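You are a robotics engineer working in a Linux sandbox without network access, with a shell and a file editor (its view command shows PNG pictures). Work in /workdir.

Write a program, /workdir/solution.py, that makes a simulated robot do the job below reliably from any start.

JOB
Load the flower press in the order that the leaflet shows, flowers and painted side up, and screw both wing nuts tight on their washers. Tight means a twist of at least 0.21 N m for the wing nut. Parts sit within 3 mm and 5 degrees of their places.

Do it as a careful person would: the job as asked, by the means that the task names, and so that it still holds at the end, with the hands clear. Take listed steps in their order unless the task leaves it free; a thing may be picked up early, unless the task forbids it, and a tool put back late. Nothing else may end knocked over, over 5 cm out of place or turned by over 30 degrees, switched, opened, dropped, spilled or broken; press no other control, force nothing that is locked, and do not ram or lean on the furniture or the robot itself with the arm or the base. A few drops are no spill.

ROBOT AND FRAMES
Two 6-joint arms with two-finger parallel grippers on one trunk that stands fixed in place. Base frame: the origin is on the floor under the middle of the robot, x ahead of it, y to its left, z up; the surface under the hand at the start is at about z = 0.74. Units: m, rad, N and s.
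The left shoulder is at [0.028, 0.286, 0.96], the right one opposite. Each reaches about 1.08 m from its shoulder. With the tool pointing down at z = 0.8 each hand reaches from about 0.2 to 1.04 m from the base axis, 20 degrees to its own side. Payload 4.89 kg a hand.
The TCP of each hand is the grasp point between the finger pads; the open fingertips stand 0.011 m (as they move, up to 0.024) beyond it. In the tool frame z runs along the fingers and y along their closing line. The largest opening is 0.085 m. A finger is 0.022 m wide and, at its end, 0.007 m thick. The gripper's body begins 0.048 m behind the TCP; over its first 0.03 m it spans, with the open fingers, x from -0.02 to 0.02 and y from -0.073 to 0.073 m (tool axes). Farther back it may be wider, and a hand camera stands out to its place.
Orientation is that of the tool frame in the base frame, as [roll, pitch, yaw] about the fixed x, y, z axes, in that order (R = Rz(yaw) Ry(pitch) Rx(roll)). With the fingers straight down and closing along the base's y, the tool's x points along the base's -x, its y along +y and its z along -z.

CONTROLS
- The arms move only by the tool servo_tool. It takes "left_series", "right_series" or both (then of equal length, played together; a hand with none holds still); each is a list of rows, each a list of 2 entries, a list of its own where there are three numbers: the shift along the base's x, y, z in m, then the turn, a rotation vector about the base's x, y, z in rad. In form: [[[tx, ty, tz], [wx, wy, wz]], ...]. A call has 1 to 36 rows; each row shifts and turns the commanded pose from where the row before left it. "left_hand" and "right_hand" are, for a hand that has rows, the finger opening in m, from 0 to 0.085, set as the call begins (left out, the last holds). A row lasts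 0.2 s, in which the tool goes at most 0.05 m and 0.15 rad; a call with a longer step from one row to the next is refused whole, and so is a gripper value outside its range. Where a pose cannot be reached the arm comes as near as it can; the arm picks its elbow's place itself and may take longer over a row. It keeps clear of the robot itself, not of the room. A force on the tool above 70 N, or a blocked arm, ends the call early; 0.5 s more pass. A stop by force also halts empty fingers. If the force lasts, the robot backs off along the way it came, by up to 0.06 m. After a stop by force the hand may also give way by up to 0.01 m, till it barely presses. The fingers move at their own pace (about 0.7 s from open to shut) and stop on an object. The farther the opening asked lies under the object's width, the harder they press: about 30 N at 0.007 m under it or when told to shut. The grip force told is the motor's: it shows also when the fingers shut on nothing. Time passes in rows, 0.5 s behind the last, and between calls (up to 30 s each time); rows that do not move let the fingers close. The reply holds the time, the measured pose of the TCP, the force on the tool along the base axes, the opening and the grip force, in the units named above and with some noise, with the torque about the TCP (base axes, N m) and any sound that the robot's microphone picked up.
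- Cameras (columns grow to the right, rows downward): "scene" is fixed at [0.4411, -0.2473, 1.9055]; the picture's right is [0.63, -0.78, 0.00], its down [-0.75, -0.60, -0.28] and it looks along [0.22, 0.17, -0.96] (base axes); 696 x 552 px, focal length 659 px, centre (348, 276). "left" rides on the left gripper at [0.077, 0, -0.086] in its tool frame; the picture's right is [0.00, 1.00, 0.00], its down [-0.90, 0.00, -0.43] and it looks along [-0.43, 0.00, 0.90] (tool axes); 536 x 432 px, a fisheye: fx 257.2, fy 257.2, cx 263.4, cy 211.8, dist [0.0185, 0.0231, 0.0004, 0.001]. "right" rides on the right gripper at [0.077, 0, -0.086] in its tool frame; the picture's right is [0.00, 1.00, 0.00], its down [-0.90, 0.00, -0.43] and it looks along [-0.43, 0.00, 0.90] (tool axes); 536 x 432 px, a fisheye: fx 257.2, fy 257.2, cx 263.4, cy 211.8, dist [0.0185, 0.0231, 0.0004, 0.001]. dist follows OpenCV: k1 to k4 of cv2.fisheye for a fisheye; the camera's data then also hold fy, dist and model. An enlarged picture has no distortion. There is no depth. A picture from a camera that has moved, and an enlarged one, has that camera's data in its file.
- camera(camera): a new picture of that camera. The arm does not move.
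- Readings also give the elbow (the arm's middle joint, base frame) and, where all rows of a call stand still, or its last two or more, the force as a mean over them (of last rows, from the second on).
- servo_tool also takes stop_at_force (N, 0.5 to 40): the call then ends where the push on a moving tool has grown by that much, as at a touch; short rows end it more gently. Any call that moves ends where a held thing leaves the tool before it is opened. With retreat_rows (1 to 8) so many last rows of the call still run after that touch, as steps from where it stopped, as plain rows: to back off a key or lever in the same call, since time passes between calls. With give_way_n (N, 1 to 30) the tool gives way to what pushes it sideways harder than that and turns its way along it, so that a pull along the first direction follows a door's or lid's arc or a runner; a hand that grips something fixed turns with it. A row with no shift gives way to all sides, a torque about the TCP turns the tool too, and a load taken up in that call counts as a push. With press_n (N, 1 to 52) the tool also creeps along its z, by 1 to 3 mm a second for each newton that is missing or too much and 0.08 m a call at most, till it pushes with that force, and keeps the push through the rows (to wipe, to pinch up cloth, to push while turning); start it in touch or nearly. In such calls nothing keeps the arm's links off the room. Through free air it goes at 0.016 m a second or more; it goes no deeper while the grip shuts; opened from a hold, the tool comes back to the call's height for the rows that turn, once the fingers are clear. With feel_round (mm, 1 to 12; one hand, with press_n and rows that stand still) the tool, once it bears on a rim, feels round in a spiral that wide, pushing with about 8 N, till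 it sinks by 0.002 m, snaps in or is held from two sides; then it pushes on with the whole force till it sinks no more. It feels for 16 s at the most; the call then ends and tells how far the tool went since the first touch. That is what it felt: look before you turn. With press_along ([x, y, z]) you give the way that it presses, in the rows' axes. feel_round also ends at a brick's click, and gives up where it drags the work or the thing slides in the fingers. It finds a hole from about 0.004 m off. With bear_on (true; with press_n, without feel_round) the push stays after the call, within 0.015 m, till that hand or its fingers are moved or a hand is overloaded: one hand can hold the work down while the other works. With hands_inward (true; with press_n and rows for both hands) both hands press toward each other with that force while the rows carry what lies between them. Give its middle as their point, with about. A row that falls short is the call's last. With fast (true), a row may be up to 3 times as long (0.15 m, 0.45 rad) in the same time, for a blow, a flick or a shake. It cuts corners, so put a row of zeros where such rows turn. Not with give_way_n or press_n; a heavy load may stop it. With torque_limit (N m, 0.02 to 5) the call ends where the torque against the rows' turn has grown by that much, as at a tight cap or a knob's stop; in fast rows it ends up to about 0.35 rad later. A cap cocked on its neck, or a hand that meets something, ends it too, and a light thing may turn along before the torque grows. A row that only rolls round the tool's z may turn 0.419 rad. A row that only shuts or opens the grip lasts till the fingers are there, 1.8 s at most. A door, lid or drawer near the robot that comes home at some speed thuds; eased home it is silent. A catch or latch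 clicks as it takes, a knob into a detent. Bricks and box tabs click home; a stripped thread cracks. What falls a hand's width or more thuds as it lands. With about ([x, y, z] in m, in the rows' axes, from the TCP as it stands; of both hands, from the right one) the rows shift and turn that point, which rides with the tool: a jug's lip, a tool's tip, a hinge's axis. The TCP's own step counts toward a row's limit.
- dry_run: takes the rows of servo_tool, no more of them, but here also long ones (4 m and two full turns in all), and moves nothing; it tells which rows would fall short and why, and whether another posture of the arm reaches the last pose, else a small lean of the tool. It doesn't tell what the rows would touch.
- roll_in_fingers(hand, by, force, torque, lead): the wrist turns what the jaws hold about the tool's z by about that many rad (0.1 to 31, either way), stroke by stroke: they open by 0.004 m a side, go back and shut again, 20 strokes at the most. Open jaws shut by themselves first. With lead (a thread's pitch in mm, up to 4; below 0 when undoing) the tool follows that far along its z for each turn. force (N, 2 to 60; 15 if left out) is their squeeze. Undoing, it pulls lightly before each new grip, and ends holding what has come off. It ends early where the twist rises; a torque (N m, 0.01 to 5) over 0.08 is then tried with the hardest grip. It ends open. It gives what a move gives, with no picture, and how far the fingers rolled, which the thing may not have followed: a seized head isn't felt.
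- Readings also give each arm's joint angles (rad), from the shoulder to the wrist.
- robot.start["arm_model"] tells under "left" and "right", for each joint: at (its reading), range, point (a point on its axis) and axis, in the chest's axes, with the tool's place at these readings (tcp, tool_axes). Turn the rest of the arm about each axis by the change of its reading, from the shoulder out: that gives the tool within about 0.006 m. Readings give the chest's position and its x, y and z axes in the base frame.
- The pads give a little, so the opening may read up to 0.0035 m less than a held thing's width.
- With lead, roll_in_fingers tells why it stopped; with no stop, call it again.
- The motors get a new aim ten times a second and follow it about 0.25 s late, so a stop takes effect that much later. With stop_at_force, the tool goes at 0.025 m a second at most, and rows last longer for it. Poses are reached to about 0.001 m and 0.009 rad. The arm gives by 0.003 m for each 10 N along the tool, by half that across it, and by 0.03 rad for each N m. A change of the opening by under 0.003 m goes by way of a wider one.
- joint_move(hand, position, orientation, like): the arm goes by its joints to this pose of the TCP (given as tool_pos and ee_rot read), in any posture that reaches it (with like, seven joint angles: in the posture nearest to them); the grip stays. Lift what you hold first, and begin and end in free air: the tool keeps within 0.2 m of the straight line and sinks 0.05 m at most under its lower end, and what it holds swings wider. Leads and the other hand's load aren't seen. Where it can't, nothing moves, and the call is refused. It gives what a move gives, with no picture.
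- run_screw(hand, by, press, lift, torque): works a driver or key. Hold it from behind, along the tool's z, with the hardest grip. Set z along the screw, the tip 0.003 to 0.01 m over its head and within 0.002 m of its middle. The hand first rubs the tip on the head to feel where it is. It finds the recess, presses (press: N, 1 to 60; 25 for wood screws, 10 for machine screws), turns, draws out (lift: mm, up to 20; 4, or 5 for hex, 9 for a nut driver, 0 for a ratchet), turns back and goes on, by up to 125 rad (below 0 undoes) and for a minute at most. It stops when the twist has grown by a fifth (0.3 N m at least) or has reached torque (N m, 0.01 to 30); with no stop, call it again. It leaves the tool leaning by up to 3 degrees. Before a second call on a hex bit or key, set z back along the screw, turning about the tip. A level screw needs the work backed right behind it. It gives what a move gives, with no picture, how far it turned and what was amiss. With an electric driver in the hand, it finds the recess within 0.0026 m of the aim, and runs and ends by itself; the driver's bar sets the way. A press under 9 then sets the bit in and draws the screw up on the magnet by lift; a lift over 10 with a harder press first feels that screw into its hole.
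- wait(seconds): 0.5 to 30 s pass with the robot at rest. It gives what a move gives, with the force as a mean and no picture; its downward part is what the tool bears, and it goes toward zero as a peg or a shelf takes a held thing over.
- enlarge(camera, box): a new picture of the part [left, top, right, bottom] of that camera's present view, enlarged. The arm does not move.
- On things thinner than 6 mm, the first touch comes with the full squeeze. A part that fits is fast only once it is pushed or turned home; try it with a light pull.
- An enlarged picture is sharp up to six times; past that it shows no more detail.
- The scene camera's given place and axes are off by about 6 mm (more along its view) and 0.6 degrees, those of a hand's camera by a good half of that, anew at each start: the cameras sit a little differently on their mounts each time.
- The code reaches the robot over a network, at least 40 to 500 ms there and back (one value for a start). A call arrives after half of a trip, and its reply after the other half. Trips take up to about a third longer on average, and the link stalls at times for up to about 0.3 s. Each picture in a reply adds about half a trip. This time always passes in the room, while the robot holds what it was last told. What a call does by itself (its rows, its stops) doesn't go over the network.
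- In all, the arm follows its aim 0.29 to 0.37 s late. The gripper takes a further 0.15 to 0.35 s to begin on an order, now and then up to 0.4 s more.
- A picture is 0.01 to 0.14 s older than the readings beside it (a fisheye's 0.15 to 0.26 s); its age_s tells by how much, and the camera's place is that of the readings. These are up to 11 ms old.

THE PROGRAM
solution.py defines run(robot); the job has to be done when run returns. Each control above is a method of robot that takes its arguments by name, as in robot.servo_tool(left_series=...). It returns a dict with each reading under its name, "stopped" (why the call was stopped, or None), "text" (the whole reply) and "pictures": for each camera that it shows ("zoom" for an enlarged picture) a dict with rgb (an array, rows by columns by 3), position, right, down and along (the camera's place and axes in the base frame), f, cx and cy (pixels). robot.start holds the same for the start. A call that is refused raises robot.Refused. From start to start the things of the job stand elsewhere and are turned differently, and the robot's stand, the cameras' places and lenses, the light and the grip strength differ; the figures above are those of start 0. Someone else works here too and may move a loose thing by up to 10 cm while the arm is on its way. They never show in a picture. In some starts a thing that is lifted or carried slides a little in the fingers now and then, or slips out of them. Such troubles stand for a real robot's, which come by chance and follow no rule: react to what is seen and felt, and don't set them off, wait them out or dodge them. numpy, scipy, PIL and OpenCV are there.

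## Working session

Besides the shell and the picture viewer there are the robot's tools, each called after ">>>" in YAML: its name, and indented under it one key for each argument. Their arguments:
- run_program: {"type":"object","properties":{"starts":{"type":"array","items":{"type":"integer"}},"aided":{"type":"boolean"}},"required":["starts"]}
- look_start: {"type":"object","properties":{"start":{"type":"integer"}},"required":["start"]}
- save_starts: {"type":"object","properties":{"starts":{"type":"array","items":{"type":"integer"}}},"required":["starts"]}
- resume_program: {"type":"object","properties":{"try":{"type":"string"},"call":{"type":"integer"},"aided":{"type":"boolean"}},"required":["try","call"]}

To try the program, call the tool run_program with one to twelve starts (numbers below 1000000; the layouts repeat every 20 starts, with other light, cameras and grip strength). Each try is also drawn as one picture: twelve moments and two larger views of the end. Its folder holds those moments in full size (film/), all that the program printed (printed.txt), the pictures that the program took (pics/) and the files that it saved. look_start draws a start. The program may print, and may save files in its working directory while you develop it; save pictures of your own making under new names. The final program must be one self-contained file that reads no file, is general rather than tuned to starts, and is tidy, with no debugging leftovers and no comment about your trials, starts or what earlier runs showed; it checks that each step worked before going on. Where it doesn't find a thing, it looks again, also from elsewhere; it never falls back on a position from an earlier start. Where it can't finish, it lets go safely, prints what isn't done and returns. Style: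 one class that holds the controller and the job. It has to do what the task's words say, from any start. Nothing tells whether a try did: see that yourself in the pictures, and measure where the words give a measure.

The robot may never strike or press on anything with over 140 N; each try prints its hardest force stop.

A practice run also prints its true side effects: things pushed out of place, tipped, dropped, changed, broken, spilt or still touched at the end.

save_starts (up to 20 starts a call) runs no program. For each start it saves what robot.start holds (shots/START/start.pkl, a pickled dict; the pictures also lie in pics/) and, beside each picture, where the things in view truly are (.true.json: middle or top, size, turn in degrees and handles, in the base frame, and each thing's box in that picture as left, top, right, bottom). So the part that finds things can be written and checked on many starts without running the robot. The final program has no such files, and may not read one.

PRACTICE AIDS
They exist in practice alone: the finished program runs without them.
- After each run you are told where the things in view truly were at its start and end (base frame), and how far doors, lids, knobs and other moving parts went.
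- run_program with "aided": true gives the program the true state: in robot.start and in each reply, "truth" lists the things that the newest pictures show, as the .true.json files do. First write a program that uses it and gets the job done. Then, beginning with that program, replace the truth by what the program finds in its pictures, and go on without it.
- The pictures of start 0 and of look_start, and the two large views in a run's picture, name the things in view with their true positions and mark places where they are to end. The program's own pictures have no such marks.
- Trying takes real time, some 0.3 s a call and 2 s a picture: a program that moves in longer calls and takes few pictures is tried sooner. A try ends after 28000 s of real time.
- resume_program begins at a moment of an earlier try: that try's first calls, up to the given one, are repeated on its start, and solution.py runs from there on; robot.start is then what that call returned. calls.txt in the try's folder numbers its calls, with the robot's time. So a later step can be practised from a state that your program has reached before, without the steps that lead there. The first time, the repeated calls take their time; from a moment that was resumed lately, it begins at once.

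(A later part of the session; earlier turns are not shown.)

>>> run_program:
  starts: [200,201,202,203,204,205,206,207,208,209,210,211]

```text
start 200: the program ran to its end; ended at 828 s after 420 calls; force stops 0; side effects: none; picture: runs/027_start200/film.png
truly, at the start (base frame, m): flower press base middle [0.777, -0.057, 0.77], turned 37.0 degrees; corrugated spacer middle [0.726, 0.104, 0.764], turned -3.0 degrees; flower blotter middle [0.73, 0.182, 0.763], turned -3.0 degrees; pink blotter middle [0.719, -0.217, 0.763], turned -2.0 degrees; corrugated spacer middle [0.716, -0.295, 0.764], turned -2.0 degrees; flower blotter middle [0.709, -0.451, 0.763], turned -2.0 degrees; pink blotter middle [0.739, 0.338, 0.763], turned -3.0 degrees; corrugated spacer middle [0.735, 0.26, 0.764], turned -3.0 degrees; press top board middle [0.713, -0.373, 0.767], turned -2.0 degrees; washer middle [0.609, 0.128, 0.762], turned -93.0 degrees; washer middle [0.6, -0.229, 0.762], turned -92.0 degrees; wing nut middle [0.741, 0.455, 0.749], turned -106.0 degrees; wing nut middle [0.768, -0.568, 0.749], turned -155.0 degrees; blotter tray middle [0.711, 0.222, 0.753], turned -93.0 degrees; spacer tray middle [0.692, -0.333, 0.753], turned -92.0 degrees; wood letter i middle [0.663, 0.19, 0.55], turned -90.0 degrees
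truly, at the end (base frame, m): flower press base middle [0.775, -0.057, 0.77], turned 37.0 degrees; corrugated spacer middle [0.775, -0.057, 0.767], turned 37.0 degrees; flower blotter middle [0.775, -0.057, 0.762], turned 37.0 degrees; pink blotter middle [0.775, -0.057, 0.771], turned 37.0 degrees; corrugated spacer middle [0.775, -0.057, 0.774], turned 37.0 degrees; flower blotter middle [0.774, -0.057, 0.77], turned 37.0 degrees; pink blotter middle [0.775, -0.057, 0.764], turned 37.0 degrees; corrugated spacer middle [0.775, -0.057, 0.759], turned 37.0 degrees; press top board middle [0.775, -0.056, 0.781], turned 37.0 degrees; washer middle [0.609, 0.128, 0.762], turned -93.0 degrees; washer middle [0.831, -0.015, 0.786], turned -96.0 degrees; wing nut middle [0.741, 0.455, 0.749], turned -106.0 degrees; wing nut middle [0.768, -0.568, 0.749], turned -155.0 degrees; spacer tray middle [0.692, -0.333, 0.753], turned -92.0 degrees; blotter tray middle [0.711, 0.222, 0.753], turned -93.0 degrees
Stopped: the fingers cannot get round the washer. Not done: washer 2, setting on wing nut 1, setting on wing nut 2, tightening wing nut 2, tightening wing nut 1, checking wing nut 2

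start 201: the program ran to its end; ended at 1253 s after 670 calls; force stops 0; side effects: none; picture: runs/027_start201/film.png
truly, at the start (base frame, m): flower press base middle [0.622, -0.094, 0.77], turned 161.0 degrees; corrugated spacer middle [0.655, 0.136, 0.764], turned 20.0 degrees; flower blotter middle [0.628, 0.21, 0.763], turned 20.0 degrees; pink blotter middle [0.661, -0.268, 0.763], turned -15.0 degrees; corrugated spacer middle [0.641, -0.343, 0.764], turned -15.0 degrees; flower blotter middle [0.601, -0.494, 0.763], turned -15.0 degrees; pink blotter middle [0.575, 0.356, 0.763], turned 20.0 degrees; corrugated spacer middle [0.601, 0.283, 0.764], turned 20.0 degrees; press top board middle [0.621, -0.419, 0.766], turned -15.0 degrees; washer middle [0.538, 0.112, 0.762], turned -70.0 degrees; washer middle [0.543, -0.254, 0.762], turned -105.0 degrees; wing nut middle [0.484, 0.238, 0.757], turned 89.0 degrees; wing nut middle [0.481, -0.444, 0.757], turned 147.0 degrees; blotter tray middle [0.594, 0.239, 0.753], turned -70.0 degrees; spacer tray middle [0.61, -0.375, 0.753], turned -105.0 degrees; flower press leaflet middle [0.909, -0.164, 0.873], turned -84.0 degrees
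truly, at the end (base frame, m): flower press base middle [0.61, -0.089, 0.77], turned 158.0 degrees; corrugated spacer middle [0.611, -0.09, 0.767], turned -22.0 degrees; flower blotter middle [0.61, -0.089, 0.762], turned -22.0 degrees; pink blotter middle [0.61, -0.09, 0.772], turned -22.0 degrees; corrugated spacer middle [0.61, -0.09, 0.775], turned -22.0 degrees; flower blotter middle [0.61, -0.09, 0.77], turned -22.0 degrees; pink blotter middle [0.61, -0.09, 0.764], turned -21.0 degrees; corrugated spacer middle [0.61, -0.089, 0.759], turned -21.0 degrees; press top board middle [0.61, -0.09, 0.781], turned -22.0 degrees; washer middle [0.544, -0.063, 0.786], turned -70.0 degrees; washer middle [0.675, -0.115, 0.786], turned -114.0 degrees; wing nut middle [0.545, -0.064, 0.796], turned 47.0 degrees; wing nut middle [0.675, -0.115, 0.796], turned 115.0 degrees; spacer tray middle [0.61, -0.375, 0.753], turned -105.0 degrees; blotter tray middle [0.594, 0.239, 0.753], turned -70.0 degrees
The press is loaded and both wing nuts are tight.

start 202: the program ran to its end; ended at 1092 s after 480 calls; force stops 0; side effects: none; picture: runs/027_start202/film.png
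truly, at the start (base frame, m): flower press base middle [0.606, -0.1, 0.77], turned -168.0 degrees; corrugated spacer middle [0.654, 0.082, 0.764], turned -8.0 degrees; flower blotter middle [0.665, 0.159, 0.763], turned -8.0 degrees; pink blotter middle [0.674, -0.305, 0.763], turned -1.0 degrees; corrugated spacer middle [0.673, -0.383, 0.764], turned -1.0 degrees; flower blotter middle [0.671, -0.539, 0.763], turned -1.0 degrees; pink blotter middle [0.687, 0.313, 0.763], turned -8.0 degrees; corrugated spacer middle [0.676, 0.236, 0.764], turned -8.0 degrees; press top board middle [0.672, -0.461, 0.767], turned -1.0 degrees; washer middle [0.54, 0.115, 0.762], turned -98.0 degrees; washer middle [0.556, -0.32, 0.762], turned -91.0 degrees; wing nut middle [0.456, -0.016, 0.749], turned -22.0 degrees; wing nut middle [0.739, -0.221, 0.749], turned -142.0 degrees; blotter tray middle [0.649, 0.201, 0.753], turned -98.0 degrees; spacer tray middle [0.651, -0.422, 0.753], turned -91.0 degrees; flower press leaflet middle [0.931, -0.153, 0.873], turned -97.0 degrees
truly, at the end (base frame, m): flower press base middle [0.606, -0.1, 0.77], turned -169.0 degrees; corrugated spacer middle [0.606, -0.1, 0.767], turned 11.0 degrees; flower blotter middle [0.606, -0.1, 0.762], turned 11.0 degrees; pink blotter middle [0.605, -0.099, 0.772], turned 11.0 degrees; corrugated spacer middle [0.605, -0.1, 0.775], turned 11.0 degrees; flower blotter middle [0.606, -0.099, 0.77], turned 11.0 degrees; pink blotter middle [0.605, -0.099, 0.764], turned 11.0 degrees; corrugated spacer middle [0.606, -0.099, 0.759], turned 12.0 degrees; press top board middle [0.606, -0.1, 0.781], turned 12.0 degrees; washer middle [0.537, -0.114, 0.786], turned -109.0 degrees; washer middle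 [0.675, -0.086, 0.786], turned -92.0 degrees; wing nut middle [0.675, -0.086, 0.796], turned -75.0 degrees; wing nut middle [0.537, -0.113, 0.796], turned -180.0 degrees; spacer tray middle [0.651, -0.422, 0.753], turned -91.0 degrees; blotter tray middle [0.649, 0.201, 0.753], turned -98.0 degrees
The press is loaded and both wing nuts are tight.

start 203: the program ran to its end; ended at 1037 s after 449 calls; force stops 0; side effects: none; picture: runs/027_start203/film.png
truly, at the start (base frame, m): flower press base middle [0.71, -0.023, 0.77], turned 156.0 degrees; corrugated spacer middle [0.672, 0.15, 0.764], turned 7.0 degrees; flower blotter middle [0.662, 0.228, 0.763], turned 7.0 degrees; pink blotter middle [0.71, -0.253, 0.763], turned -19.0 degrees; corrugated spacer middle [0.685, -0.326, 0.764], turned -19.0 degrees; flower blotter middle [0.635, -0.474, 0.763], turned -19.0 degrees; pink blotter middle [0.643, 0.382, 0.763], turned 7.0 degrees; corrugated spacer middle [0.653, 0.305, 0.764], turned 7.0 degrees; press top board middle [0.66, -0.4, 0.767], turned -19.0 degrees; washer middle [0.553, 0.153, 0.762], turned -83.0 degrees; washer middle [0.593, -0.231, 0.762], turned -109.0 degrees; wing nut middle [0.543, -0.093, 0.749], turned -100.0 degrees; wing nut middle [0.515, 0.05, 0.749], turned -170.0 degrees; blotter tray middle [0.636, 0.264, 0.753], turned -83.0 degrees; spacer tray middle [0.652, -0.356, 0.753], turned -109.0 degrees
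truly, at the end (base frame, m): flower press base middle [0.697, -0.024, 0.77], turned 150.0 degrees; corrugated spacer middle [0.697, -0.024, 0.767], turned -30.0 degrees; flower blotter middle [0.696, -0.024, 0.762], turned -30.0 degrees; pink blotter middle [0.697, -0.024, 0.772], turned -30.0 degrees; corrugated spacer middle [0.697, -0.025, 0.775], turned -30.0 degrees; flower blotter middle [0.697, -0.024, 0.77], turned -30.0 degrees; pink blotter middle [0.697, -0.023, 0.764], turned -30.0 degrees; corrugated spacer middle [0.697, -0.024, 0.759], turned -30.0 degrees; press top board middle [0.698, -0.024, 0.781], turned -30.0 degrees; washer middle [0.636, 0.011, 0.786], turned -75.0 degrees; washer middle [0.757, -0.059, 0.786], turned -118.0 degrees; wing nut middle [0.636, 0.011, 0.796], turned -155.0 degrees; wing nut middle [0.757, -0.059, 0.796], turned 149.0 degrees; spacer tray middle [0.652, -0.356, 0.753], turned -109.0 degrees; blotter tray middle [0.636, 0.264, 0.753], turned -83.0 degrees
The press is loaded and both wing nuts are tight.

start 204: the program ran to its end; ended at 949 s after 487 calls; force stops 0; side effects: none; picture: runs/027_start204/film.png
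truly, at the start (base frame, m): flower press base middle [0.658, 0.087, 0.77], turned 165.0 degrees; corrugated spacer middle [0.664, 0.235, 0.764], turned -7.0 degrees; flower blotter middle [0.674, 0.312, 0.763], turned -7.0 degrees; pink blotter middle [0.632, -0.092, 0.763], turned 17.0 degrees; corrugated spacer middle [0.655, -0.166, 0.764], turned 17.0 degrees; flower blotter middle [0.702, -0.315, 0.763], turned 17.0 degrees; pink blotter middle [0.693, 0.467, 0.763], turned -7.0 degrees; corrugated spacer middle [0.683, 0.39, 0.764], turned -7.0 degrees; press top board middle [0.679, -0.241, 0.767], turned 17.0 degrees; washer middle [0.549, 0.266, 0.762], turned -97.0 degrees; washer middle [0.524, -0.143, 0.762], turned -73.0 degrees; wing nut middle [0.542, 0.304, 0.757], turned 143.0 degrees; wing nut middle [0.566, -0.269, 0.757], turned -37.0 degrees; spacer tray middle [0.646, -0.21, 0.753], turned -73.0 degrees; blotter tray middle [0.657, 0.354, 0.753], turned -97.0 degrees
truly, at the end (base frame, m): flower press base middle [0.655, 0.085, 0.77], turned 165.0 degrees; corrugated spacer middle [0.654, 0.085, 0.767], turned -16.0 degrees; flower blotter middle [0.655, 0.084, 0.762], turned -15.0 degrees; pink blotter middle [0.655, 0.085, 0.772], turned -16.0 degrees; corrugated spacer middle [0.654, 0.085, 0.775], turned -15.0 degrees; flower blotter middle [0.654, 0.085, 0.77], turned -16.0 degrees; pink blotter middle [0.655, 0.085, 0.764], turned -15.0 degrees; corrugated spacer middle [0.654, 0.085, 0.759], turned -16.0 degrees; press top board middle [0.654, 0.085, 0.781], turned -16.0 degrees; washer middle [0.722, 0.066, 0.786], turned -108.0 degrees; washer middle [0.588, 0.104, 0.786], turned -68.0 degrees; wing nut middle [0.722,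 0.067, 0.796], turned 125.0 degrees; wing nut middle [0.587, 0.104, 0.796], turned -69.0 degrees; blotter tray middle [0.657, 0.354, 0.753], turned -97.0 degrees; spacer tray middle [0.646, -0.21, 0.753], turned -73.0 degrees
The press is loaded and both wing nuts are tight.

start 205: the program ran to its end; ended at 733 s after 436 calls; force stops 0; side effects: none; picture: runs/027_start205/film.png
truly, at the start (base frame, m): flower press base middle [0.575, -0.084, 0.77], turned -174.0 degrees; corrugated spacer middle [0.627, 0.167, 0.764], turned -3.0 degrees; flower blotter middle [0.632, 0.245, 0.763], turned -3.0 degrees; pink blotter middle [0.655, -0.244, 0.763], turned -10.0 degrees; corrugated spacer middle [0.641, -0.321, 0.764], turned -10.0 degrees; flower blotter middle [0.614, -0.475, 0.763], turned -10.0 degrees; pink blotter middle [0.641, 0.401, 0.763], turned -3.0 degrees; corrugated spacer middle [0.636, 0.323, 0.764], turned -3.0 degrees; press top board middle [0.627, -0.398, 0.767], turned -10.0 degrees; washer middle [0.51, 0.191, 0.762], turned -93.0 degrees; washer middle [0.536, -0.24, 0.762], turned -100.0 degrees; wing nut middle [0.424, 0.202, 0.749], turned 117.0 degrees; wing nut middle [0.424, -0.277, 0.749], turned 111.0 degrees; spacer tray middle [0.613, -0.356, 0.753], turned -100.0 degrees; blotter tray middle [0.612, 0.285, 0.753], turned -93.0 degrees
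truly, at the end (base frame, m): flower press base middle [0.575, -0.084, 0.77], turned -173.0 degrees; corrugated spacer middle [0.576, -0.084, 0.767], turned 7.0 degrees; flower blotter middle [0.576, -0.083, 0.762], turned 7.0 degrees; pink blotter middle [0.576, -0.083, 0.771], turned 6.0 degrees; corrugated spacer middle [0.575, -0.084, 0.774], turned 7.0 degrees; flower blotter middle [0.576, -0.083, 0.77], turned 7.0 degrees; pink blotter middle [0.576, -0.083, 0.764], turned 7.0 degrees; corrugated spacer middle [0.575, -0.083, 0.759], turned 7.0 degrees; press top board middle [0.574, -0.084, 0.781], turned 7.0 degrees; washer middle [0.51, 0.191, 0.762], turned -93.0 degrees; washer middle [0.645, -0.076, 0.786], turned -109.0 degrees; wing nut middle [0.424, 0.202, 0.749], turned 117.0 degrees; wing nut middle [0.424, -0.277, 0.749], turned 111.0 degrees; spacer tray middle [0.613, -0.356, 0.753], turned -100.0 degrees; blotter tray middle [0.612, 0.285, 0.753], turned -93.0 degrees
Stopped: the fingers cannot get round the washer. Not done: washer 2, setting on wing nut 1, setting on wing nut 2, tightening wing nut 2, tightening wing nut 1, checking wing nut 2

start 206: the program ran to its end; ended at 885 s after 475 calls; force stops 0; side effects: none; picture: runs/027_start206/film.png
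truly, at the start (base frame, m): flower press base middle [0.761, -0.079, 0.77], turned 165.0 degrees; corrugated spacer middle [0.741, 0.128, 0.764], turned 9.0 degrees; flower blotter middle [0.729, 0.205, 0.763], turned 9.0 degrees; pink blotter middle [0.749, -0.263, 0.763], turned -6.0 degrees; corrugated spacer middle [0.741, -0.34, 0.764], turned -6.0 degrees; flower blotter middle [0.726, -0.496, 0.763], turned -6.0 degrees; pink blotter middle [0.704, 0.359, 0.763], turned 9.0 degrees; corrugated spacer middle [0.716, 0.282, 0.764], turned 9.0 degrees; press top board middle [0.734, -0.418, 0.767], turned -6.0 degrees; washer middle [0.622, 0.126, 0.762], turned -81.0 degrees; washer middle [0.63, -0.268, 0.762], turned -96.0 degrees; wing nut middle [0.563, -0.009, 0.749], turned 157.0 degrees; wing nut middle [0.564, -0.141, 0.749], turned -29.0 degrees; blotter tray middle [0.701, 0.24, 0.753], turned -81.0 degrees; spacer tray middle [0.716, -0.377, 0.753], turned -96.0 degrees
truly, at the end (base frame, m): flower press base middle [0.761, -0.079, 0.77], turned 165.0 degrees; corrugated spacer middle [0.761, -0.079, 0.767], turned -15.0 degrees; flower blotter middle [0.761, -0.079, 0.762], turned -15.0 degrees; pink blotter middle [0.762, -0.08, 0.771], turned -15.0 degrees; corrugated spacer middle [0.762, -0.08, 0.774], turned -15.0 degrees; flower blotter middle [0.761, -0.079, 0.77], turned -15.0 degrees; pink blotter middle [0.761, -0.079, 0.764], turned -15.0 degrees; corrugated spacer middle [0.761, -0.079, 0.759], turned -15.0 degrees; press top board middle [0.762, -0.079, 0.781], turned -15.0 degrees; washer middle [0.622, 0.126, 0.762], turned -81.0 degrees; washer middle [0.829, -0.097, 0.786], turned -103.0 degrees; wing nut middle [0.563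, -0.009, 0.749], turned 157.0 degrees; wing nut middle [0.564, -0.141, 0.749], turned -29.0 degrees; spacer tray middle [0.716, -0.377, 0.753], turned -96.0 degrees; blotter tray middle [0.701, 0.24, 0.753], turned -81.0 degrees
Stopped: the fingers cannot get round the washer. Not done: washer 2, setting on wing nut 1, setting on wing nut 2, tightening wing nut 2, tightening wing nut 1, checking wing nut 2

start 207: the program ran to its end; ended at 1186 s after 536 calls; force stops 0; side effects: none; picture: runs/027_start207/film.png
truly, at the start (base frame, m): flower press base middle [0.651, 0.041, 0.77], turned 36.0 degrees; corrugated spacer middle [0.642, 0.217, 0.764], turned -1.0 degrees; flower blotter middle [0.644, 0.295, 0.763], turned -1.0 degrees; pink blotter middle [0.661, -0.221, 0.763], turned 2.0 degrees; corrugated spacer middle [0.663, -0.299, 0.764], turned 2.0 degrees; flower blotter middle [0.667, -0.455, 0.763], turned 2.0 degrees; pink blotter middle [0.647, 0.451, 0.763], turned -1.0 degrees; corrugated spacer middle [0.646, 0.373, 0.764], turned -1.0 degrees; press top board middle [0.665, -0.377, 0.767], turned 2.0 degrees; washer middle [0.525, 0.236, 0.762], turned -91.0 degrees; washer middle [0.543, -0.241, 0.762], turned -88.0 degrees; wing nut middle [0.442, 0.333, 0.749], turned 151.0 degrees; wing nut middle [0.456, -0.027, 0.749], turned 137.0 degrees; blotter tray middle [0.623, 0.334, 0.753], turned -91.0 degrees; spacer tray middle [0.642, -0.338, 0.753], turned -88.0 degrees; flower press leaflet middle [0.897, 0.075, 0.873], turned -91.0 degrees
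truly, at the end (base frame, m): flower press base middle [0.639, 0.046, 0.77], turned 24.0 degrees; corrugated spacer middle [0.64, 0.047, 0.767], turned 24.0 degrees; flower blotter middle [0.64, 0.047, 0.762], turned 24.0 degrees; pink blotter middle [0.64, 0.047, 0.772], turned 24.0 degrees; corrugated spacer middle [0.639, 0.046, 0.775], turned 24.0 degrees; flower blotter middle [0.64, 0.046, 0.77], turned 24.0 degrees; pink blotter middle [0.639, 0.047, 0.764], turned 24.0 degrees; corrugated spacer middle [0.64, 0.047, 0.759], turned 25.0 degrees; press top board middle [0.64, 0.047, 0.781], turned 24.0 degrees; washer middle [0.703, 0.075, 0.786], turned -103.0 degrees; washer middle [0.576, 0.017, 0.786], turned -103.0 degrees; wing nut middle [0.576, 0.017, 0.796], turned 111.0 degrees; wing nut middle [0.703, 0.075, 0.796], turned 89.0 degrees; blotter tray middle [0.623, 0.334, 0.753], turned -91.0 degrees; spacer tray middle [0.642, -0.338, 0.753], turned -88.0 degrees
The press is loaded and both wing nuts are tight.

start 208: the program ran to its end; ended at 808 s after 453 calls; force stops 0; side effects: none; picture: runs/027_start208/film.png
truly, at the start (base frame, m): flower press base middle [0.763, 0.028, 0.77], turned -71.0 degrees; corrugated spacer middle [0.734, 0.211, 0.764], turned -5.0 degrees; flower blotter middle [0.741, 0.289, 0.763], turned -5.0 degrees; pink blotter middle [0.709, -0.14, 0.763], turned 2.0 degrees; corrugated spacer middle [0.711, -0.218, 0.764], turned 2.0 degrees; flower blotter middle [0.715, -0.374, 0.763], turned 2.0 degrees; pink blotter middle [0.754, 0.444, 0.763], turned -5.0 degrees; corrugated spacer middle [0.747, 0.367, 0.764], turned -5.0 degrees; press top board middle [0.713, -0.296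, 0.766], turned 2.0 degrees; washer middle [0.618, 0.238, 0.762], turned -95.0 degrees; washer middle [0.591, -0.16, 0.762], turned -88.0 degrees; wing nut middle [0.655, -0.055, 0.749], turned -156.0 degrees; wing nut middle [0.552, -0.204, 0.749], turned 60.0 degrees; blotter tray middle [0.722, 0.329, 0.753], turned -95.0 degrees; spacer tray middle [0.69, -0.257, 0.753], turned -88.0 degrees
truly, at the end (base frame, m): flower press base middle [0.757, 0.03, 0.77], turned -76.0 degrees; corrugated spacer middle [0.758, 0.03, 0.767], turned -76.0 degrees; flower blotter middle [0.757, 0.03, 0.762], turned -76.0 degrees; pink blotter middle [0.757, 0.03, 0.772], turned -76.0 degrees; corrugated spacer middle [0.758, 0.031, 0.775], turned -76.0 degrees; flower blotter middle [0.758, 0.03, 0.77], turned -76.0 degrees; pink blotter middle [0.757, 0.031, 0.764], turned -77.0 degrees; corrugated spacer middle [0.757, 0.031, 0.759], turned -76.0 degrees; press top board middle [0.758, 0.03, 0.781], turned -76.0 degrees; washer middle [0.741, 0.098, 0.786], turned -109.0 degrees; washer middle [0.774, -0.037, 0.786], turned -92.0 degrees; wing nut middle [0.774, -0.038, 0.796], turned 164.0 degrees; wing nut middle [0.741, 0.098, 0.796], turned 16.0 degrees; blotter tray middle [0.722, 0.329, 0.753], turned -95.0 degrees; spacer tray middle [0.69, -0.257, 0.753], turned -88.0 degrees
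The press is loaded and both wing nuts are tight.

start 209: the program ran to its end; ended at 924 s after 477 calls; force stops 0; side effects: none; picture: runs/027_start209/film.png
truly, at the start (base frame, m): flower press base middle [0.622, -0.058, 0.77], turned -171.0 degrees; corrugated spacer middle [0.607, 0.086, 0.764], turned -7.0 degrees; flower blotter middle [0.616, 0.163, 0.763], turned -7.0 degrees; pink blotter middle [0.601, -0.263, 0.763], turned 12.0 degrees; corrugated spacer middle [0.618, -0.339, 0.764], turned 12.0 degrees; flower blotter middle [0.651, -0.491, 0.763], turned 12.0 degrees; pink blotter middle [0.633, 0.318, 0.763], turned -7.0 degrees; corrugated spacer middle [0.624, 0.24, 0.764], turned -7.0 degrees; press top board middle [0.635, -0.415, 0.767], turned 12.0 degrees; washer middle [0.491, 0.116, 0.762], turned -97.0 degrees; washer middle [0.49, -0.305, 0.762], turned -78.0 degrees; wing nut middle [0.708, 0.406, 0.749], turned 23.0 degrees; wing nut middle [0.681, -0.152, 0.749], turned -168.0 degrees; blotter tray middle [0.598, 0.204, 0.753], turned -97.0 degrees; spacer tray middle [0.605, -0.382, 0.753], turned -78.0 degrees; flower press leaflet middle [0.891, 0.019, 0.873], turned -87.0 degrees
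truly, at the end (base frame, m): flower press base middle [0.621, -0.058, 0.77], turned -171.0 degrees; corrugated spacer middle [0.621, -0.058, 0.767], turned 9.0 degrees; flower blotter middle [0.621, -0.057, 0.762], turned 9.0 degrees; pink blotter middle [0.621, -0.058, 0.771], turned 9.0 degrees; corrugated spacer middle [0.621, -0.059, 0.774], turned 9.0 degrees; flower blotter middle [0.621, -0.059, 0.77], turned 9.0 degrees; pink blotter middle [0.621, -0.057, 0.764], turned 9.0 degrees; corrugated spacer middle [0.62, -0.059, 0.759], turned 9.0 degrees; press top board middle [0.62, -0.058, 0.781], turned 9.0 degrees; washer middle [0.491, 0.116, 0.762], turned -97.0 degrees; washer middle [0.69, -0.047, 0.786], turned -61.0 degrees; wing nut middle [0.708, 0.406, 0.749], turned 23.0 degrees; wing nut middle [0.681, -0.152, 0.749], turned -168.0 degrees; spacer tray middle [0.605, -0.382, 0.753], turned -78.0 degrees; blotter tray middle [0.598, 0.204, 0.753], turned -97.0 degrees
Stopped: the fingers cannot get round the washer. Not done: washer 2, setting on wing nut 1, setting on wing nut 2, tightening wing nut 2, tightening wing nut 1, checking wing nut 2

start 210: the program ran to its end; ended at 1540 s after 804 calls; force stops 0; side effects: none; picture: runs/027_start210/film.png
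truly, at the start (base frame, m): flower press base middle [0.573, -0.051, 0.77], turned -87.0 degrees; corrugated spacer middle [0.608, 0.132, 0.764], turned 8.0 degrees; flower blotter middle [0.597, 0.209, 0.763], turned 8.0 degrees; pink blotter middle [0.562, -0.213, 0.763], turned 1.0 degrees; corrugated spacer middle [0.563, -0.291, 0.764], turned 1.0 degrees; flower blotter middle [0.565, -0.447, 0.763], turned 1.0 degrees; pink blotter middle [0.574, 0.364, 0.763], turned 8.0 degrees; corrugated spacer middle [0.585, 0.286, 0.764], turned 8.0 degrees; press top board middle [0.564, -0.369, 0.767], turned 1.0 degrees; washer middle [0.489, 0.132, 0.762], turned -82.0 degrees; washer middle [0.444, -0.232, 0.762], turned -89.0 degrees; wing nut middle [0.469, -0.011, 0.749], turned -130.0 degrees; wing nut middle [0.609, -0.553, 0.749], turned 81.0 degrees; blotter tray middle [0.569, 0.245, 0.753], turned -82.0 degrees; spacer tray middle [0.542, -0.33, 0.753], turned -89.0 degrees; flower press leaflet middle [0.87, -0.01, 0.873], turned -101.0 degrees
truly, at the end (base frame, m): flower press base middle [0.564, -0.054, 0.77], turned -82.0 degrees; corrugated spacer middle [0.564, -0.053, 0.767], turned -82.0 degrees; flower blotter middle [0.564, -0.053, 0.762], turned -82.0 degrees; pink blotter middle [0.564, -0.054, 0.771], turned -82.0 degrees; corrugated spacer middle [0.564, -0.054, 0.774], turned -82.0 degrees; flower blotter middle [0.564, -0.054, 0.77], turned -82.0 degrees; pink blotter middle [0.564, -0.053, 0.764], turned -82.0 degrees; corrugated spacer middle [0.564, -0.054, 0.759], turned -82.0 degrees; press top board middle [0.564, -0.055, 0.781], turned -82.0 degrees; washer middle [0.574, -0.123, 0.786], turned -67.0 degrees; washer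 middle [0.555, 0.015, 0.786], turned -82.0 degrees; wing nut middle [0.469, -0.011, 0.749], turned -130.0 degrees; wing nut middle [0.573, -0.123, 0.802], turned 126.0 degrees; spacer tray middle [0.542, -0.33, 0.753], turned -89.0 degrees; blotter tray middle [0.569, 0.245, 0.753], turned -82.0 degrees
Stopped: the press base is not in sight. Not done: setting on wing nut 1, setting on wing nut 2, tightening wing nut 2, tightening wing nut 1, checking wing nut 2

start 211: the program ran to its end; ended at 1093 s after 549 calls; force stops 0; side effects: none; picture: runs/027_start211/film.png
truly, at the start (base frame, m): flower press base middle [0.43, -0.117, 0.77], turned -79.0 degrees; corrugated spacer middle [0.61, 0.07, 0.764], turned 10.0 degrees; flower blotter middle [0.597, 0.147, 0.763], turned 10.0 degrees; pink blotter middle [0.549, -0.344, 0.763], turned 13.0 degrees; corrugated spacer middle [0.567, -0.42, 0.764], turned 13.0 degrees; flower blotter middle [0.601, -0.572, 0.763], turned 13.0 degrees; pink blotter middle [0.571, 0.301, 0.763], turned 10.0 degrees; corrugated spacer middle [0.584, 0.224, 0.764], turned 10.0 degrees; press top board middle [0.584, -0.496, 0.767], turned 13.0 degrees; washer middle [0.491, 0.067, 0.762], turned -80.0 degrees; washer middle [0.438, -0.387, 0.762], turned -77.0 degrees; wing nut middle [0.658, -0.163, 0.749], turned 38.0 degrees; wing nut middle [0.632, -0.227, 0.749], turned -63.0 degrees; blotter tray middle [0.569, 0.182, 0.753], turned -80.0 degrees; spacer tray middle [0.554, -0.463, 0.753], turned -77.0 degrees; flower press leaflet middle [0.847, -0.191, 0.873], turned -90.0 degrees
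truly, at the end (base frame, m): flower press base middle [0.415, -0.125, 0.77], turned -105.0 degrees; corrugated spacer middle [0.415, -0.126, 0.767], turned -105.0 degrees; flower blotter middle [0.415, -0.126, 0.762], turned -105.0 degrees; pink blotter middle [0.415, -0.126, 0.772], turned -105.0 degrees; corrugated spacer middle [0.415, -0.125, 0.775], turned -106.0 degrees; flower blotter middle [0.416, -0.126, 0.77], turned -105.0 degrees; pink blotter middle [0.415, -0.126, 0.764], turned -105.0 degrees; corrugated spacer middle [0.415, -0.126, 0.759], turned -105.0 degrees; press top board middle [0.416, -0.126, 0.781], turned -106.0 degrees; washer middle [0.397, -0.193, 0.786], turned -97.0 degrees; washer middle [0.434, -0.059, 0.786], turned -95.0 degrees; wing nut middle [0.434, -0.058, 0.796], turned -15.0 degrees; wing nut middle [0.397, -0.193, 0.796], turned -135.0 degrees; spacer tray middle [0.554, -0.463, 0.753], turned -77.0 degrees; blotter tray middle [0.569, 0.182, 0.753], turned -80.0 degrees
The press is loaded and both wing nuts are tight.
```

```bash
cd /workdir; for s in 200 205; do echo == $s; awk '/STEP washer 2/{p=1} p' runs/027_start$s/log.txt | grep -v settled | cut -c1-200 | head -32; done; for s in 200 201 202 203 204 205 206 207 208 209 210 211; do echo == $s; grep "SETBACK\|STEP" runs/027_start$s/log.txt | grep -B1 SETBACK | cut -c1-130 | uniq -f3 | head -14; done
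```

```text
== 200
[222 458s v68] STEP washer 2
[224 463s v69] washer [([0.6, -0.226, 0.753], 0.0, 0.45)]
[226 467s v70] washer [([0.6, -0.229, 0.753], 0.0, 0.57)]
[227 467s v71] small washer [ 0.6001 -0.2285  0.71  ] 0.0 support 0.79
[229 472s v72] base [ 0.7748 -0.057   0.756 ] 0.6469 support 1.0 3
[230 472s v73] bolt [ 0.7192 -0.099   0.8005] [ 0.21  0.11 -0.  ] support 1.0
[232 476s v74] washer [([0.6, -0.229, 0.753], 0.0, 0.59)]
[234 480s v75] washer [([0.601, -0.229, 0.753], 0.0, 0.59)]
[235 480s v76] small washer [ 0.6003 -0.2272  0.7089] -0.0 support 0.78
[237 489s v76] stopped: stopped in row 18 (right hand): the force on the tool changed by as much as was asked; the [0.5993, -0.2283, 0.7717]
[237 489s v76] take depth -0.0391 along 0.0 lean 0.0
[237 489s v76] SETBACK the fingers cannot get round the washer
[241 496s v77] base [ 0.7748 -0.0568  0.756 ] 0.6465 support 1.0 3
[242 496s v78] small washer [ 0.7189 -0.0974  0.7775] 0.646 support 0.3
[244 501s v79] washer [([0.6, -0.227, 0.753], 0.0, 0.51)]
[246 505s v80] washer [([0.601, -0.229, 0.753], 0.0, 0.62)]
[247 505s v81] small washer [ 0.5999 -0.2287  0.7078] -0.0 support 0.74
[249 510s v82] base [ 0.7747 -0.0569  0.756 ] 0.6479 support 1.0 3
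[250 510s v83] bolt [ 0.719  -0.099   0.8005] [ 0.09  0.19 -0.  ] support 1.0
[252 514s v84] washer [([0.6, -0.229, 0.753], 0.0, 0.57)]
[254 517s v85] washer [([0.6, -0.229, 0.753], 0.0, 0.61)]
[255 517s v86] small washer [ 0.6003 -0.2275  0.7101] -0.0 support 0.75
[257 526s v86] stopped: stopped in row 17 (right hand): the force on the tool changed by as much as was asked; the [0.5998, -0.2268, 0.7717]
[257 526s v86] take depth -0.0379 along 0.0 lean 0.0
[257 526s v86] SETBACK the fingers cannot get round the washer
[261 533s v87] base [ 0.7747 -0.0569  0.756 ] 0.6465 support 1.0 3
[262 533s v88] small washer [ 0.7191 -0.0983  0.7621] 0.646 support 0.3
[264 538s v89] washer [([0.6, -0.226, 0.753], 0.0, 0.51)]
[266 541s v90] washer [([0.6, -0.229, 0.753], 0.0, 0.58)]
[267 541s v91] small washer [ 0.5998 -0.2298  0.7095] -0.0 support 0.7
[269 546s v92] base [ 0.7747 -0.0567  0.756 ] 0.6466 support 1.0 3
[270 546s v93] bolt [ 0.719  -0.0988  0.8005] [ 0.22  0.09 -0.  ] support 1.0
== 205
[235 406s v74] STEP washer 2
[237 410s v75] washer [([0.534, -0.239, 0.753], 0.0, 0.51), ([0.574, -0.085, 0.787], 0.0, 0.48), ([0.662, -0.509, 0.753], 0.0, 0.41)]
[239 414s v76] washer [([0.536, -0.241, 0.753], 0.0, 0.63)]
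[240 414s v77] small washer [ 0.5351 -0.2401  0.7102] -0.0 support 0.77
[242 418s v78] base [ 0.5746 -0.0833  0.756 ] 0.122 support 1.0 3
[243 418s v79] bolt [ 0.5053 -0.0918  0.8005] [ 0.14  0.03 -0.  ] support 1.0
[245 422s v80] washer [([0.535, -0.241, 0.753], 0.0, 0.59)]
[247 424s v81] washer [([0.536, -0.24, 0.753], 0.0, 0.6)]
[248 424s v82] small washer [ 0.5349 -0.2401  0.7096] 0.0 support 0.79
[250 432s v82] stopped: stopped in row 17 (right hand): the force on the tool changed by as much as was asked; the [0.5355, -0.24, 0.7716]
[250 432s v82] take depth -0.0384 along 0.0 lean 0.0
[250 432s v82] SETBACK the fingers cannot get round the washer
[254 438s v83] base [ 0.5746 -0.0835  0.756 ] 0.1226 support 1.0 3
[255 438s v84] small washer [ 0.5041 -0.0923  0.7905] 0.123 support 0.38
[257 443s v85] washer [([0.535, -0.239, 0.753], 0.0, 0.52), ([0.574, -0.085, 0.787], 0.0, 0.49), ([0.687, -0.493, 0.753], 0.0, 0.42)]
[259 446s v86] washer [([0.535, -0.24, 0.753], 0.0, 0.62)]
[260 446s v87] small washer [ 0.5351 -0.2402  0.7097] -0.0 support 0.8
[262 451s v88] base [ 0.5745 -0.0836  0.756 ] 0.1234 support 1.0 3
[263 451s v89] bolt [ 0.5051 -0.092   0.8005] [ 0.08  0.19 -0.  ] support 1.0
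[265 455s v90] washer [([0.536, -0.241, 0.753], 0.0, 0.63)]
[267 457s v91] washer [([0.536, -0.241, 0.753], 0.0, 0.6)]
[268 457s v92] small washer [ 0.5351 -0.2402  0.7092] 0.0 support 0.81
[270 465s v92] stopped: stopped in row 17 (right hand): the force on the tool changed by as much as was asked; the [0.5349, -0.2393, 0.7718]
[270 465s v92] take depth -0.0389 along 0.0 lean 0.0
[270 465s v92] SETBACK the fingers cannot get round the washer
[274 471s v93] base [ 0.5745 -0.0837  0.756 ] 0.1225 support 1.0 3
[275 471s v94] small washer [ 0.504  -0.0925  0.7947] 0.122 support 0.36
[277 476s v95] washer [([0.535, -0.24, 0.753], 0.0, 0.51), ([0.574, -0.084, 0.787], 0.0, 0.48)]
[279 479s v96] washer [([0.535, -0.24, 0.753], 0.0, 0.6)]
[280 479s v97] small washer [ 0.5349 -0.2394  0.7109] -0.0 support 0.77
[282 484s v98] base [ 0.5745 -0.0836  0.756 ] 0.1221 support 1.0 3
[283 484s v99] bolt [ 0.5051 -0.0921  0.8005] [ 0.06  0.03 -0.  ] support 1.0
== 200
[222 458s v68] STEP washer 2
[237 489s v76] SETBACK the fingers cannot get round the washer
== 201
[223 343s v61] STEP washer 1
[236 364s v68] SETBACK the fingers cannot get round the washer
[269 429s v81] STEP washer 2
[287 459s v91] SETBACK the fingers cannot get round the washer
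== 202
[225 457s v72] STEP washer 2
[240 487s v80] SETBACK the fingers cannot get round the washer
[303 602s v108] STEP setting on wing nut 1
[319 636s v115] SETBACK the part has slipped out of the fingers
== 203
== 204
[235 410s v74] STEP washer 2
[251 431s v84] SETBACK the washer is no longer where it was seen
[274 467s v96] SETBACK the fingers cannot get round the washer
== 205
[235 406s v74] STEP washer 2
[250 432s v82] SETBACK the fingers cannot get round the washer
== 206
[256 476s v82] STEP washer 2
[271 506s v90] SETBACK the fingers cannot get round the washer
== 207
[228 424s v69] STEP washer 2
[246 457s v79] SETBACK the fingers cannot get round the washer
== 208
== 209
[256 492s v72] STEP washer 2
[271 523s v80] SETBACK the fingers cannot get round the washer
== 210
[236 448s v75] STEP washer 2
[278 532s v96] SETBACK the fingers cannot get round the washer
[387 725s v150] SETBACK the washer is no longer where it was seen
[409 762s v161] SETBACK the fingers cannot get round the washer
[524 972s v214] STEP setting on wing nut 1
[585 1109s v236] SETBACK the press base is not in sight
== 211
[377 626s v128] STEP tightening wing nut 2
[433 801s v130] SETBACK the fingers are not on the wing nut's hub
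```

```bash
cd /workdir; awk '/STEP washer 2/{p=1} p' runs/027_start210/log.txt | grep -v settled | sed 's/the commanded pose.*\[/[/' | cut -c1-170 | awk 'NR<48'; echo ...; awk '/STEP setting on wing nut 1/{p=1} p' runs/027_start210/log.txt | grep -v settled | sed 's/the commanded pose.*\[/[/' | cut -c1-170 | head -64
```

```text
[236 448s v75] STEP washer 2
[238 453s v76] washer []
[241 459s v77] washer [([0.638, -0.449, 0.753], 0.0, 0.49), ([0.573, -0.052, 0.787], 0.0, 0.44)]
[243 464s v78] washer []
[245 468s v79] washer [([0.572, -0.052, 0.787], 0.0, 0.46)]
[246 468s v80] small washer [ 0.5724 -0.0521  0.7981] -0.0 support 0.54
[249 476s v81] washer [([0.837, 0.007, 0.753], 0.0, 0.57)]
[251 481s v82] washer []
[254 489s v83] washer [([0.812, -0.099, 0.753], 0.0, 0.56), ([0.573, -0.053, 0.787], 0.0, 0.44)]
[256 494s v84] washer []
[258 498s v85] washer [([0.572, -0.052, 0.787], 0.0, 0.45)]
[259 498s v86] small washer [ 0.5723 -0.0522  0.7982] -0.0 support 0.55
[262 506s v87] washer [([0.572, -0.05, 0.787], 0.0, 0.5), ([0.489, 0.135, 0.753], 0.0, 0.43)]
[264 510s v88] washer [([0.573, -0.052, 0.787], 0.0, 0.45)]
[265 510s v89] small washer [ 0.5732 -0.0515  0.7982] 0.0 support 0.54
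[267 514s v90] washer [([0.488, 0.132, 0.753], 0.0, 0.54)]
[268 514s v91] small washer [0.4867 0.132  0.7071] 0.0 support 0.67
[270 518s v92] base [ 0.5725 -0.0509  0.756 ] -1.5335 support 1.0 3
[271 518s v93] bolt [0.5701 0.0189 0.8005] [ 0.21 -0.1  -0.  ] support 1.0
[273 521s v94] washer [([0.489, 0.131, 0.753], 0.0, 0.5)]
[275 524s v95] washer [([0.489, 0.132, 0.753], 0.0, 0.54)]
[276 524s v96] small washer [0.487  0.1319 0.708 ] 0.0 support 0.67
[278 532s v96] stopped: stopped in row 17 (left hand): the force on the tool changed by as much as was asked; the  [0.4868, 0.1334, 0.7718]
[278 532s v96] take depth -0.0401 along 0.0 lean 0.0
[278 532s v96] SETBACK the fingers cannot get round the washer
[282 538s v97] base [ 0.5723 -0.051   0.756 ] -1.5331 support 1.0 3
[283 538s v98] small washer [0.5701 0.0179 0.7906] -1.533 support 0.36
[285 542s v99] washer [([0.644, 0.4, 0.753], 0.0, 0.45), ([0.611, 0.107, 0.753], 0.0, 0.45), ([0.491, 0.136, 0.753], 0.0, 0.41)]
[287 547s v100] washer []
[289 550s v101] washer []
[291 555s v102] washer [([0.489, 0.131, 0.753], 0.0, 0.54)]
[292 555s v103] small washer [0.4861 0.1305 0.7107] -0.0 support 0.53
[295 562s v104] washer [([0.638, -0.45, 0.753], 0.0, 0.53), ([0.572, -0.052, 0.787], 0.0, 0.41)]
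[297 567s v105] washer []
[299 571s v106] washer [([0.572, -0.052, 0.787], 0.0, 0.44)]
[300 571s v107] small washer [ 0.5721 -0.0519  0.798 ] -0.0 support 0.55
[303 579s v108] washer []
[306 586s v109] washer []
[309 593s v110] washer [([0.572, -0.049, 0.787], 0.0, 0.5), ([0.489, 0.13, 0.753], 0.0, 0.41), ([0.588, 0.104, 0.753], 0.0, 0.4)]
[311 597s v111] washer [([0.573, -0.052, 0.787], 0.0, 0.42)]
[312 597s v112] small washer [ 0.5729 -0.0519  0.7979] 0.0 support 0.54
[314 601s v113] washer [([0.488, 0.132, 0.753], 0.0, 0.58)]
[315 601s v114] small washer [0.4869 0.1325 0.7101] -0.0 support 0.61
[317 605s v115] base [ 0.5725 -0.0511  0.756 ] -1.5331 support 1.0 3
[318 605s v116] bolt [0.57   0.0187 0.8005] [ 0.14 -0.12 -0.  ] support 1.0
[320 608s v117] washer [([0.489, 0.132, 0.753], 0.0, 0.58)]
[322 610s v118] washer [([0.489, 0.132, 0.753], 0.0, 0.51)]
...
[524 972s v214] STEP setting on wing nut 1
[526 977s v215] wing nut [([0.609, -0.547, 0.753], 0.0, 1.19), ([0.47, -0.015, 0.753], 0.0, 0.94), ([0.573, -0.057, 0.793], 0.0, 0.56)]
[528 982s v216] wing nut [([0.609, -0.553, 0.753], 0.0, 1.49)]
[529 982s v217] small wing nut [ 0.6093 -0.553   0.7482] 1.412 support 0.88
[532 988s v218] base [ 0.5722 -0.0512  0.756 ] -1.5329 support 1.0 3
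[533 988s v219] bolt [ 0.5748 -0.121   0.8005] [-0.07  0.06 -0.  ] support 1.0
[535 993s v220] wing nut [([0.609, -0.553, 0.753], 0.0, 1.53)]
[536 993s v221] small wing nut [ 0.6095 -0.5532  0.7483] 1.413 support 0.92
[541 1009s v221] take depth -0.0033 along 0 lean 0.45
[542 1010s v221] grip 0.0028 20.0 [-0.7, -0.7, -0.5] [-0.19  0.   27.12]
[544 1018s v221] stopped: stopped in row 12 (right hand): the force on the tool changed by as much as was asked; the [0.5668, -0.0741, 0.8177]
[548 1024s v222] wing nut [([0.573, -0.084, 0.793], 0.0, 1.22), ([0.572, -0.054, 0.793], 0.0, 0.59)]
[549 1024s v223] small wing nut [ 0.5727 -0.0839  0.7935] -0.914 support 0.95
[552 1032s v223] take depth -0.0021 along 0 lean 0.0
[553 1034s v223] grip 0.0029 20.2 [0.1, -0.1, -0.2] [ 0.53  0.   26.53]
[556 1036s v225] held [ 0.52  0.   27.33] [ 0. -7. -0.] support 0.78
[556 1036s v225] board [ 0.  -0.4 -0.3] support 0.99
[560 1043s v225] stopped: stopped in row 4 (right hand): the force on the tool changed by as much as was asked; the  [0.5761, -0.1218, 0.8349]
[560 1043s v225] in: short 0.0066
[561 1062s v225] felt: short -0.0005 [-1.0, -4.3, 4.3] t: 1061.6 | left_tool_pos: [0.4598, 0.4396, 1.0017] | left_ee_rot: [3.141, 0.0, 3.14] | left_wrist_force: [-0.8, 0.
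[565 1068s v226] base [ 0.573  -0.0528  0.756 ] -1.5572 support 0.09 3
[567 1071s v227] base contrast 0.45
[569 1076s v228] base [ 0.5702 -0.2138  0.7563] 0.0188 support 0.33 3
[573 1084s v230] base contrast 0.46
[575 1088s v231] base [ 0.6205 -0.263   0.7554] -1.5527 support 0.67 3
[579 1096s v233] base contrast 0.5
[581 1101s v234] base [ 0.5702 -0.2134  0.7558] 0.019 support 0.33 3
[585 1109s v236] SETBACK the press base is not in sight
[589 1115s v237] base [ 0.5731 -0.0525  0.756 ] -1.5669 support 0.08 3
[591 1118s v238] base contrast 0.46
[593 1124s v239] base [ 0.5704 -0.2134  0.7561] 0.0181 support 0.33 3
[597 1132s v241] base contrast 0.5
[599 1136s v242] base [ 0.6207 -0.2631  0.7554] -1.5529 support 0.67 3
[603 1143s v244] base contrast 0.5
[605 1148s v245] base [ 0.5704 -0.2133  0.756 ] 0.0197 support 0.33 3
[609 1157s v247] SETBACK the press base is not in sight
[613 1163s v248] base [ 0.5727 -0.0525  0.756 ] -1.5602 support 0.09 3
[615 1166s v249] base contrast 0.45
[617 1171s v250] base [ 0.5765 -0.212   0.7487] 0.0186 support 0.36 3
[621 1179s v252] base contrast 0.5
[623 1183s v253] base [ 0.6205 -0.263   0.7554] -1.5523 support 0.67 3
[627 1190s v255] base contrast 0.49
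[629 1195s v256] base [ 0.5703 -0.2135  0.7558] 0.0187 support 0.33 3
[633 1204s v258] SETBACK the press base is not in sight
[637 1210s v259] base [ 0.5731 -0.053   0.756 ] -1.5651 support 0.08 3
[639 1213s v260] base contrast 0.46
[641 1218s v261] base [ 0.5703 -0.2135  0.7559] 0.0184 support 0.33 3
[645 1226s v263] base contrast 0.49
[647 1230s v264] base [ 0.6204 -0.2631  0.7553] -1.553 support 0.67 3
[651 1238s v266] base contrast 0.5
[653 1242s v267] base [ 0.5702 -0.2133  0.7558] 0.019 support 0.33 3
[657 1250s v269] SETBACK the press base is not in sight
[661 1257s v270] base [ 0.5727 -0.0529  0.756 ] -1.5583 support 0.09 3
[663 1260s v271] base contrast 0.46
[665 1264s v272] base [ 0.5703 -0.2135  0.7559] 0.0188 support 0.33 3
[669 1272s v274] base contrast 0.46
[671 1276s v275] base [ 0.6205 -0.2633  0.7556] -1.5519 support 0.67 3
[675 1284s v277] base contrast 0.5
[677 1289s v278] base [ 0.5702 -0.2136  0.7557] 0.0179 support 0.33 3
[681 1297s v280] SETBACK the press base is not in sight
[685 1303s v281] base [ 0.5731 -0.0525  0.756 ] -1.5605 support 0.08 3
[687 1306s v282] base contrast 0.46
[689 1311s v283] base [ 0.5704 -0.2133  0.7561] 0.0183 support 0.33 3
[693 1319s v285] base contrast 0.46
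```

```bash
cd /workdir; for s in 201 203 207 211 208; do echo == $s; grep "STEP\|\] base \[\|SETBACK" runs/027_start$s/log.txt | awk '/STEP|SETB/{print; next} {l=$0; sub(/.*base /,"",l); split(l,a,"]"); split(a[2],b," "); if ((b[1]-y)^2>0.0002) print $0; y=b[1]}' | cut -c1-110 | tail -n +3 | grep -B1 "base\|SETB" | tail -12; done
```

```text
== 201
[223 343s v61] STEP washer 1
[236 364s v68] SETBACK the fingers cannot get round the washer
[268 429s v80] base [ 0.6184 -0.0979  0.756 ] -0.3275 support 1.0 3
[269 429s v81] STEP washer 2
[287 459s v91] SETBACK the fingers cannot get round the washer
[310 496s v103] SETBACK the fingers cannot get round the washer
[333 532s v115] SETBACK the fingers cannot get round the washer
[356 569s v127] SETBACK the fingers cannot get round the washer
[382 611s v141] SETBACK the fingers cannot get round the washer
[408 654s v155] SETBACK the fingers cannot get round the washer
[453 736s v174] base [ 0.6142 -0.0927  0.756 ] -0.3567 support 1.0 3
== 203
[270 521s v83] STEP setting on wing nut 1
[298 589s v93] base [ 0.7022 -0.017   0.756 ] -0.3698 support 1.0 3
== 207
[228 424s v69] STEP washer 2
[246 457s v79] SETBACK the fingers cannot get round the washer
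[269 498s v91] SETBACK the fingers cannot get round the washer
--
[333 603s v118] STEP setting on wing nut 2
[377 699s v137] base [0.6509 0.0413 0.756 ] 0.57 support 1.0 3
[389 729s v141] base [0.6414 0.0408 0.756 ] 0.5316 support 1.0 3
--
[524 1152s v154] STEP checking wing nut 2
[527 1156s v155] base [0.6388 0.0462 0.756 ] 0.4204 support 1.0 3
== 211
[311 510s v102] STEP setting on wing nut 1
[349 586s v116] base [ 0.4288 -0.1244  0.756 ] -1.4118 support 1.0 3
--
[377 626s v128] STEP tightening wing nut 2
[433 801s v130] SETBACK the fingers are not on the wing nut's hub
[443 816s v134] base [ 0.4189 -0.1242  0.7557] -1.539 support 1.0 3
[452 838s v137] STEP tightening wing nut 1
[469 863s v145] base [ 0.4077 -0.1236  0.7558] -1.7157 support 1.0 3
[518 1043s v148] STEP checking wing nut 2
[535 1069s v156] base [ 0.4156 -0.1256  0.7556] -1.8357 support 1.0 3
== 208
[207 324s v61] STEP washer 1
[234 364s v71] base [0.7627 0.0301 0.756 ] -1.2192 support 1.0 3
--
[387 645s v110] STEP tightening wing nut 1
[390 648s v111] base [0.7646 0.0326 0.756 ] -1.189 support 1.0 3
```

```bash
cd /workdir; for f in runs/020_start*/log.txt runs/027_start*/log.txt; do echo -n "$(basename $(dirname $f)): "; awk '/STEP washer 1/{p=1} p&&/STEP/{printf "| "} p&&/felt: short/{printf "felt(%s %ss) ", $6, ($2+0)-t} p&&/in: short/{t=$2+0} p&&/\] base \[/&&/support (1|0\.[89])/{l=$0; sub(/.*base \[ */,"",l); gsub(/\]/,"",l); split(l,b," "); d=sqrt((b[1]-x)^2+(b[2]-y)^2)*1000; if (n++ && (d>1.5 || (b[4]-w)^2>0.0004)) printf "MOVE(%.0fmm %.0fdeg) ", d, (b[4]-w)*57.3; x=b[1]; y=b[2]; w=b[4]}' $f; echo; done | cut -c1-260
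```

```text
020_start40: | felt(-0.0014 19s) MOVE(2mm -1deg) | | felt(0.0002 4s) | | | | 
020_start41: | | MOVE(2mm -0deg) | felt(-0.0002 4s) MOVE(2mm 0deg) | MOVE(2mm -0deg) | | MOVE(4mm 4deg) | 
020_start42: | felt(-0.0015 19s) MOVE(2mm -1deg) | felt(-0.0016 19s) MOVE(4mm -2deg) felt(-0.0047 5s) MOVE(2mm -1deg) | | felt(-0.0004 5s) | | | 
020_start43: | felt(-0.0014 4s) | felt(-0.0012 7s) MOVE(3mm -0deg) | felt(-0.0008 4s) | | | | 
020_start44: | | felt(-0.0009 4s) | | | | | 
020_start45: | | | felt(0.0001 3s) | 
020_start46: | felt(-0.0021 13s) MOVE(2mm 2deg) | felt(-0.0008 18s) MOVE(2mm -1deg) | felt(-0.0004 8s) MOVE(2mm -2deg) | felt(-0.0002 18s) MOVE(3mm -1deg) | | | 
020_start50: | felt(-0.0033 10s) MOVE(2mm -1deg) | felt(-0.0015 5s) | 
020_start55: | | | MOVE(2mm -1deg) | felt(0.0002 5s) MOVE(2mm -0deg) | | 
020_start56: | felt(-0.004 5s) | felt(-0.0018 5s) | felt(-0.0002 4s) | | | | 
020_start57: | | felt(-0.0015 6s) MOVE(4mm -1deg) felt(-0.0006 4s) | felt(0.0002 7s) MOVE(2mm 2deg) | | | | 
020_start59: | felt(-0.0032 5s) | | | felt(0.0006 6s) MOVE(2mm -0deg) | | | 
027_start200: | felt(-0.0007 6s) MOVE(2mm 0deg) | 
027_start201: | felt(-0.0016 20s) MOVE(3mm -1deg) | felt(-0.0003 18s) MOVE(6mm -1deg) felt(0.0002 18s) MOVE(5mm -0deg) felt(-0.0001 19s) MOVE(3mm -0deg) | felt(0.0005 5s) | MOVE(2mm -0deg) | | | 
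027_start202: | | | | | | | 
027_start203: | felt(-0.0024 20s) MOVE(2mm 0deg) | | felt(-0.0007 16s) MOVE(4mm 2deg) | felt(0.0005 7s) | | | MOVE(2mm -0deg) 
027_start204: | | felt(-0.0026 3s) | felt(-0.0002 7s) | | | | 
027_start205: | | 
027_start206: | | 
027_start207: | | | | felt(0.0003 14s) MOVE(2mm -3deg) felt(-0.0003 12s) MOVE(10mm -2deg) | | | MOVE(6mm -6deg) 
027_start208: | felt(-0.0009 8s) MOVE(2mm 1deg) | felt(-0.0002 3s) | | | | MOVE(3mm 2deg) | 
027_start209: | felt(0.0008 5s) | 
027_start210: | | | felt(-0.0005 19s) 
027_start211: | | | felt(-0.0004 10s) MOVE(7mm -0deg) felt(-0.0013 15s) MOVE(1mm -2deg) | | MOVE(10mm -8deg) | MOVE(11mm -10deg) | MOVE(9mm -7deg) 
```

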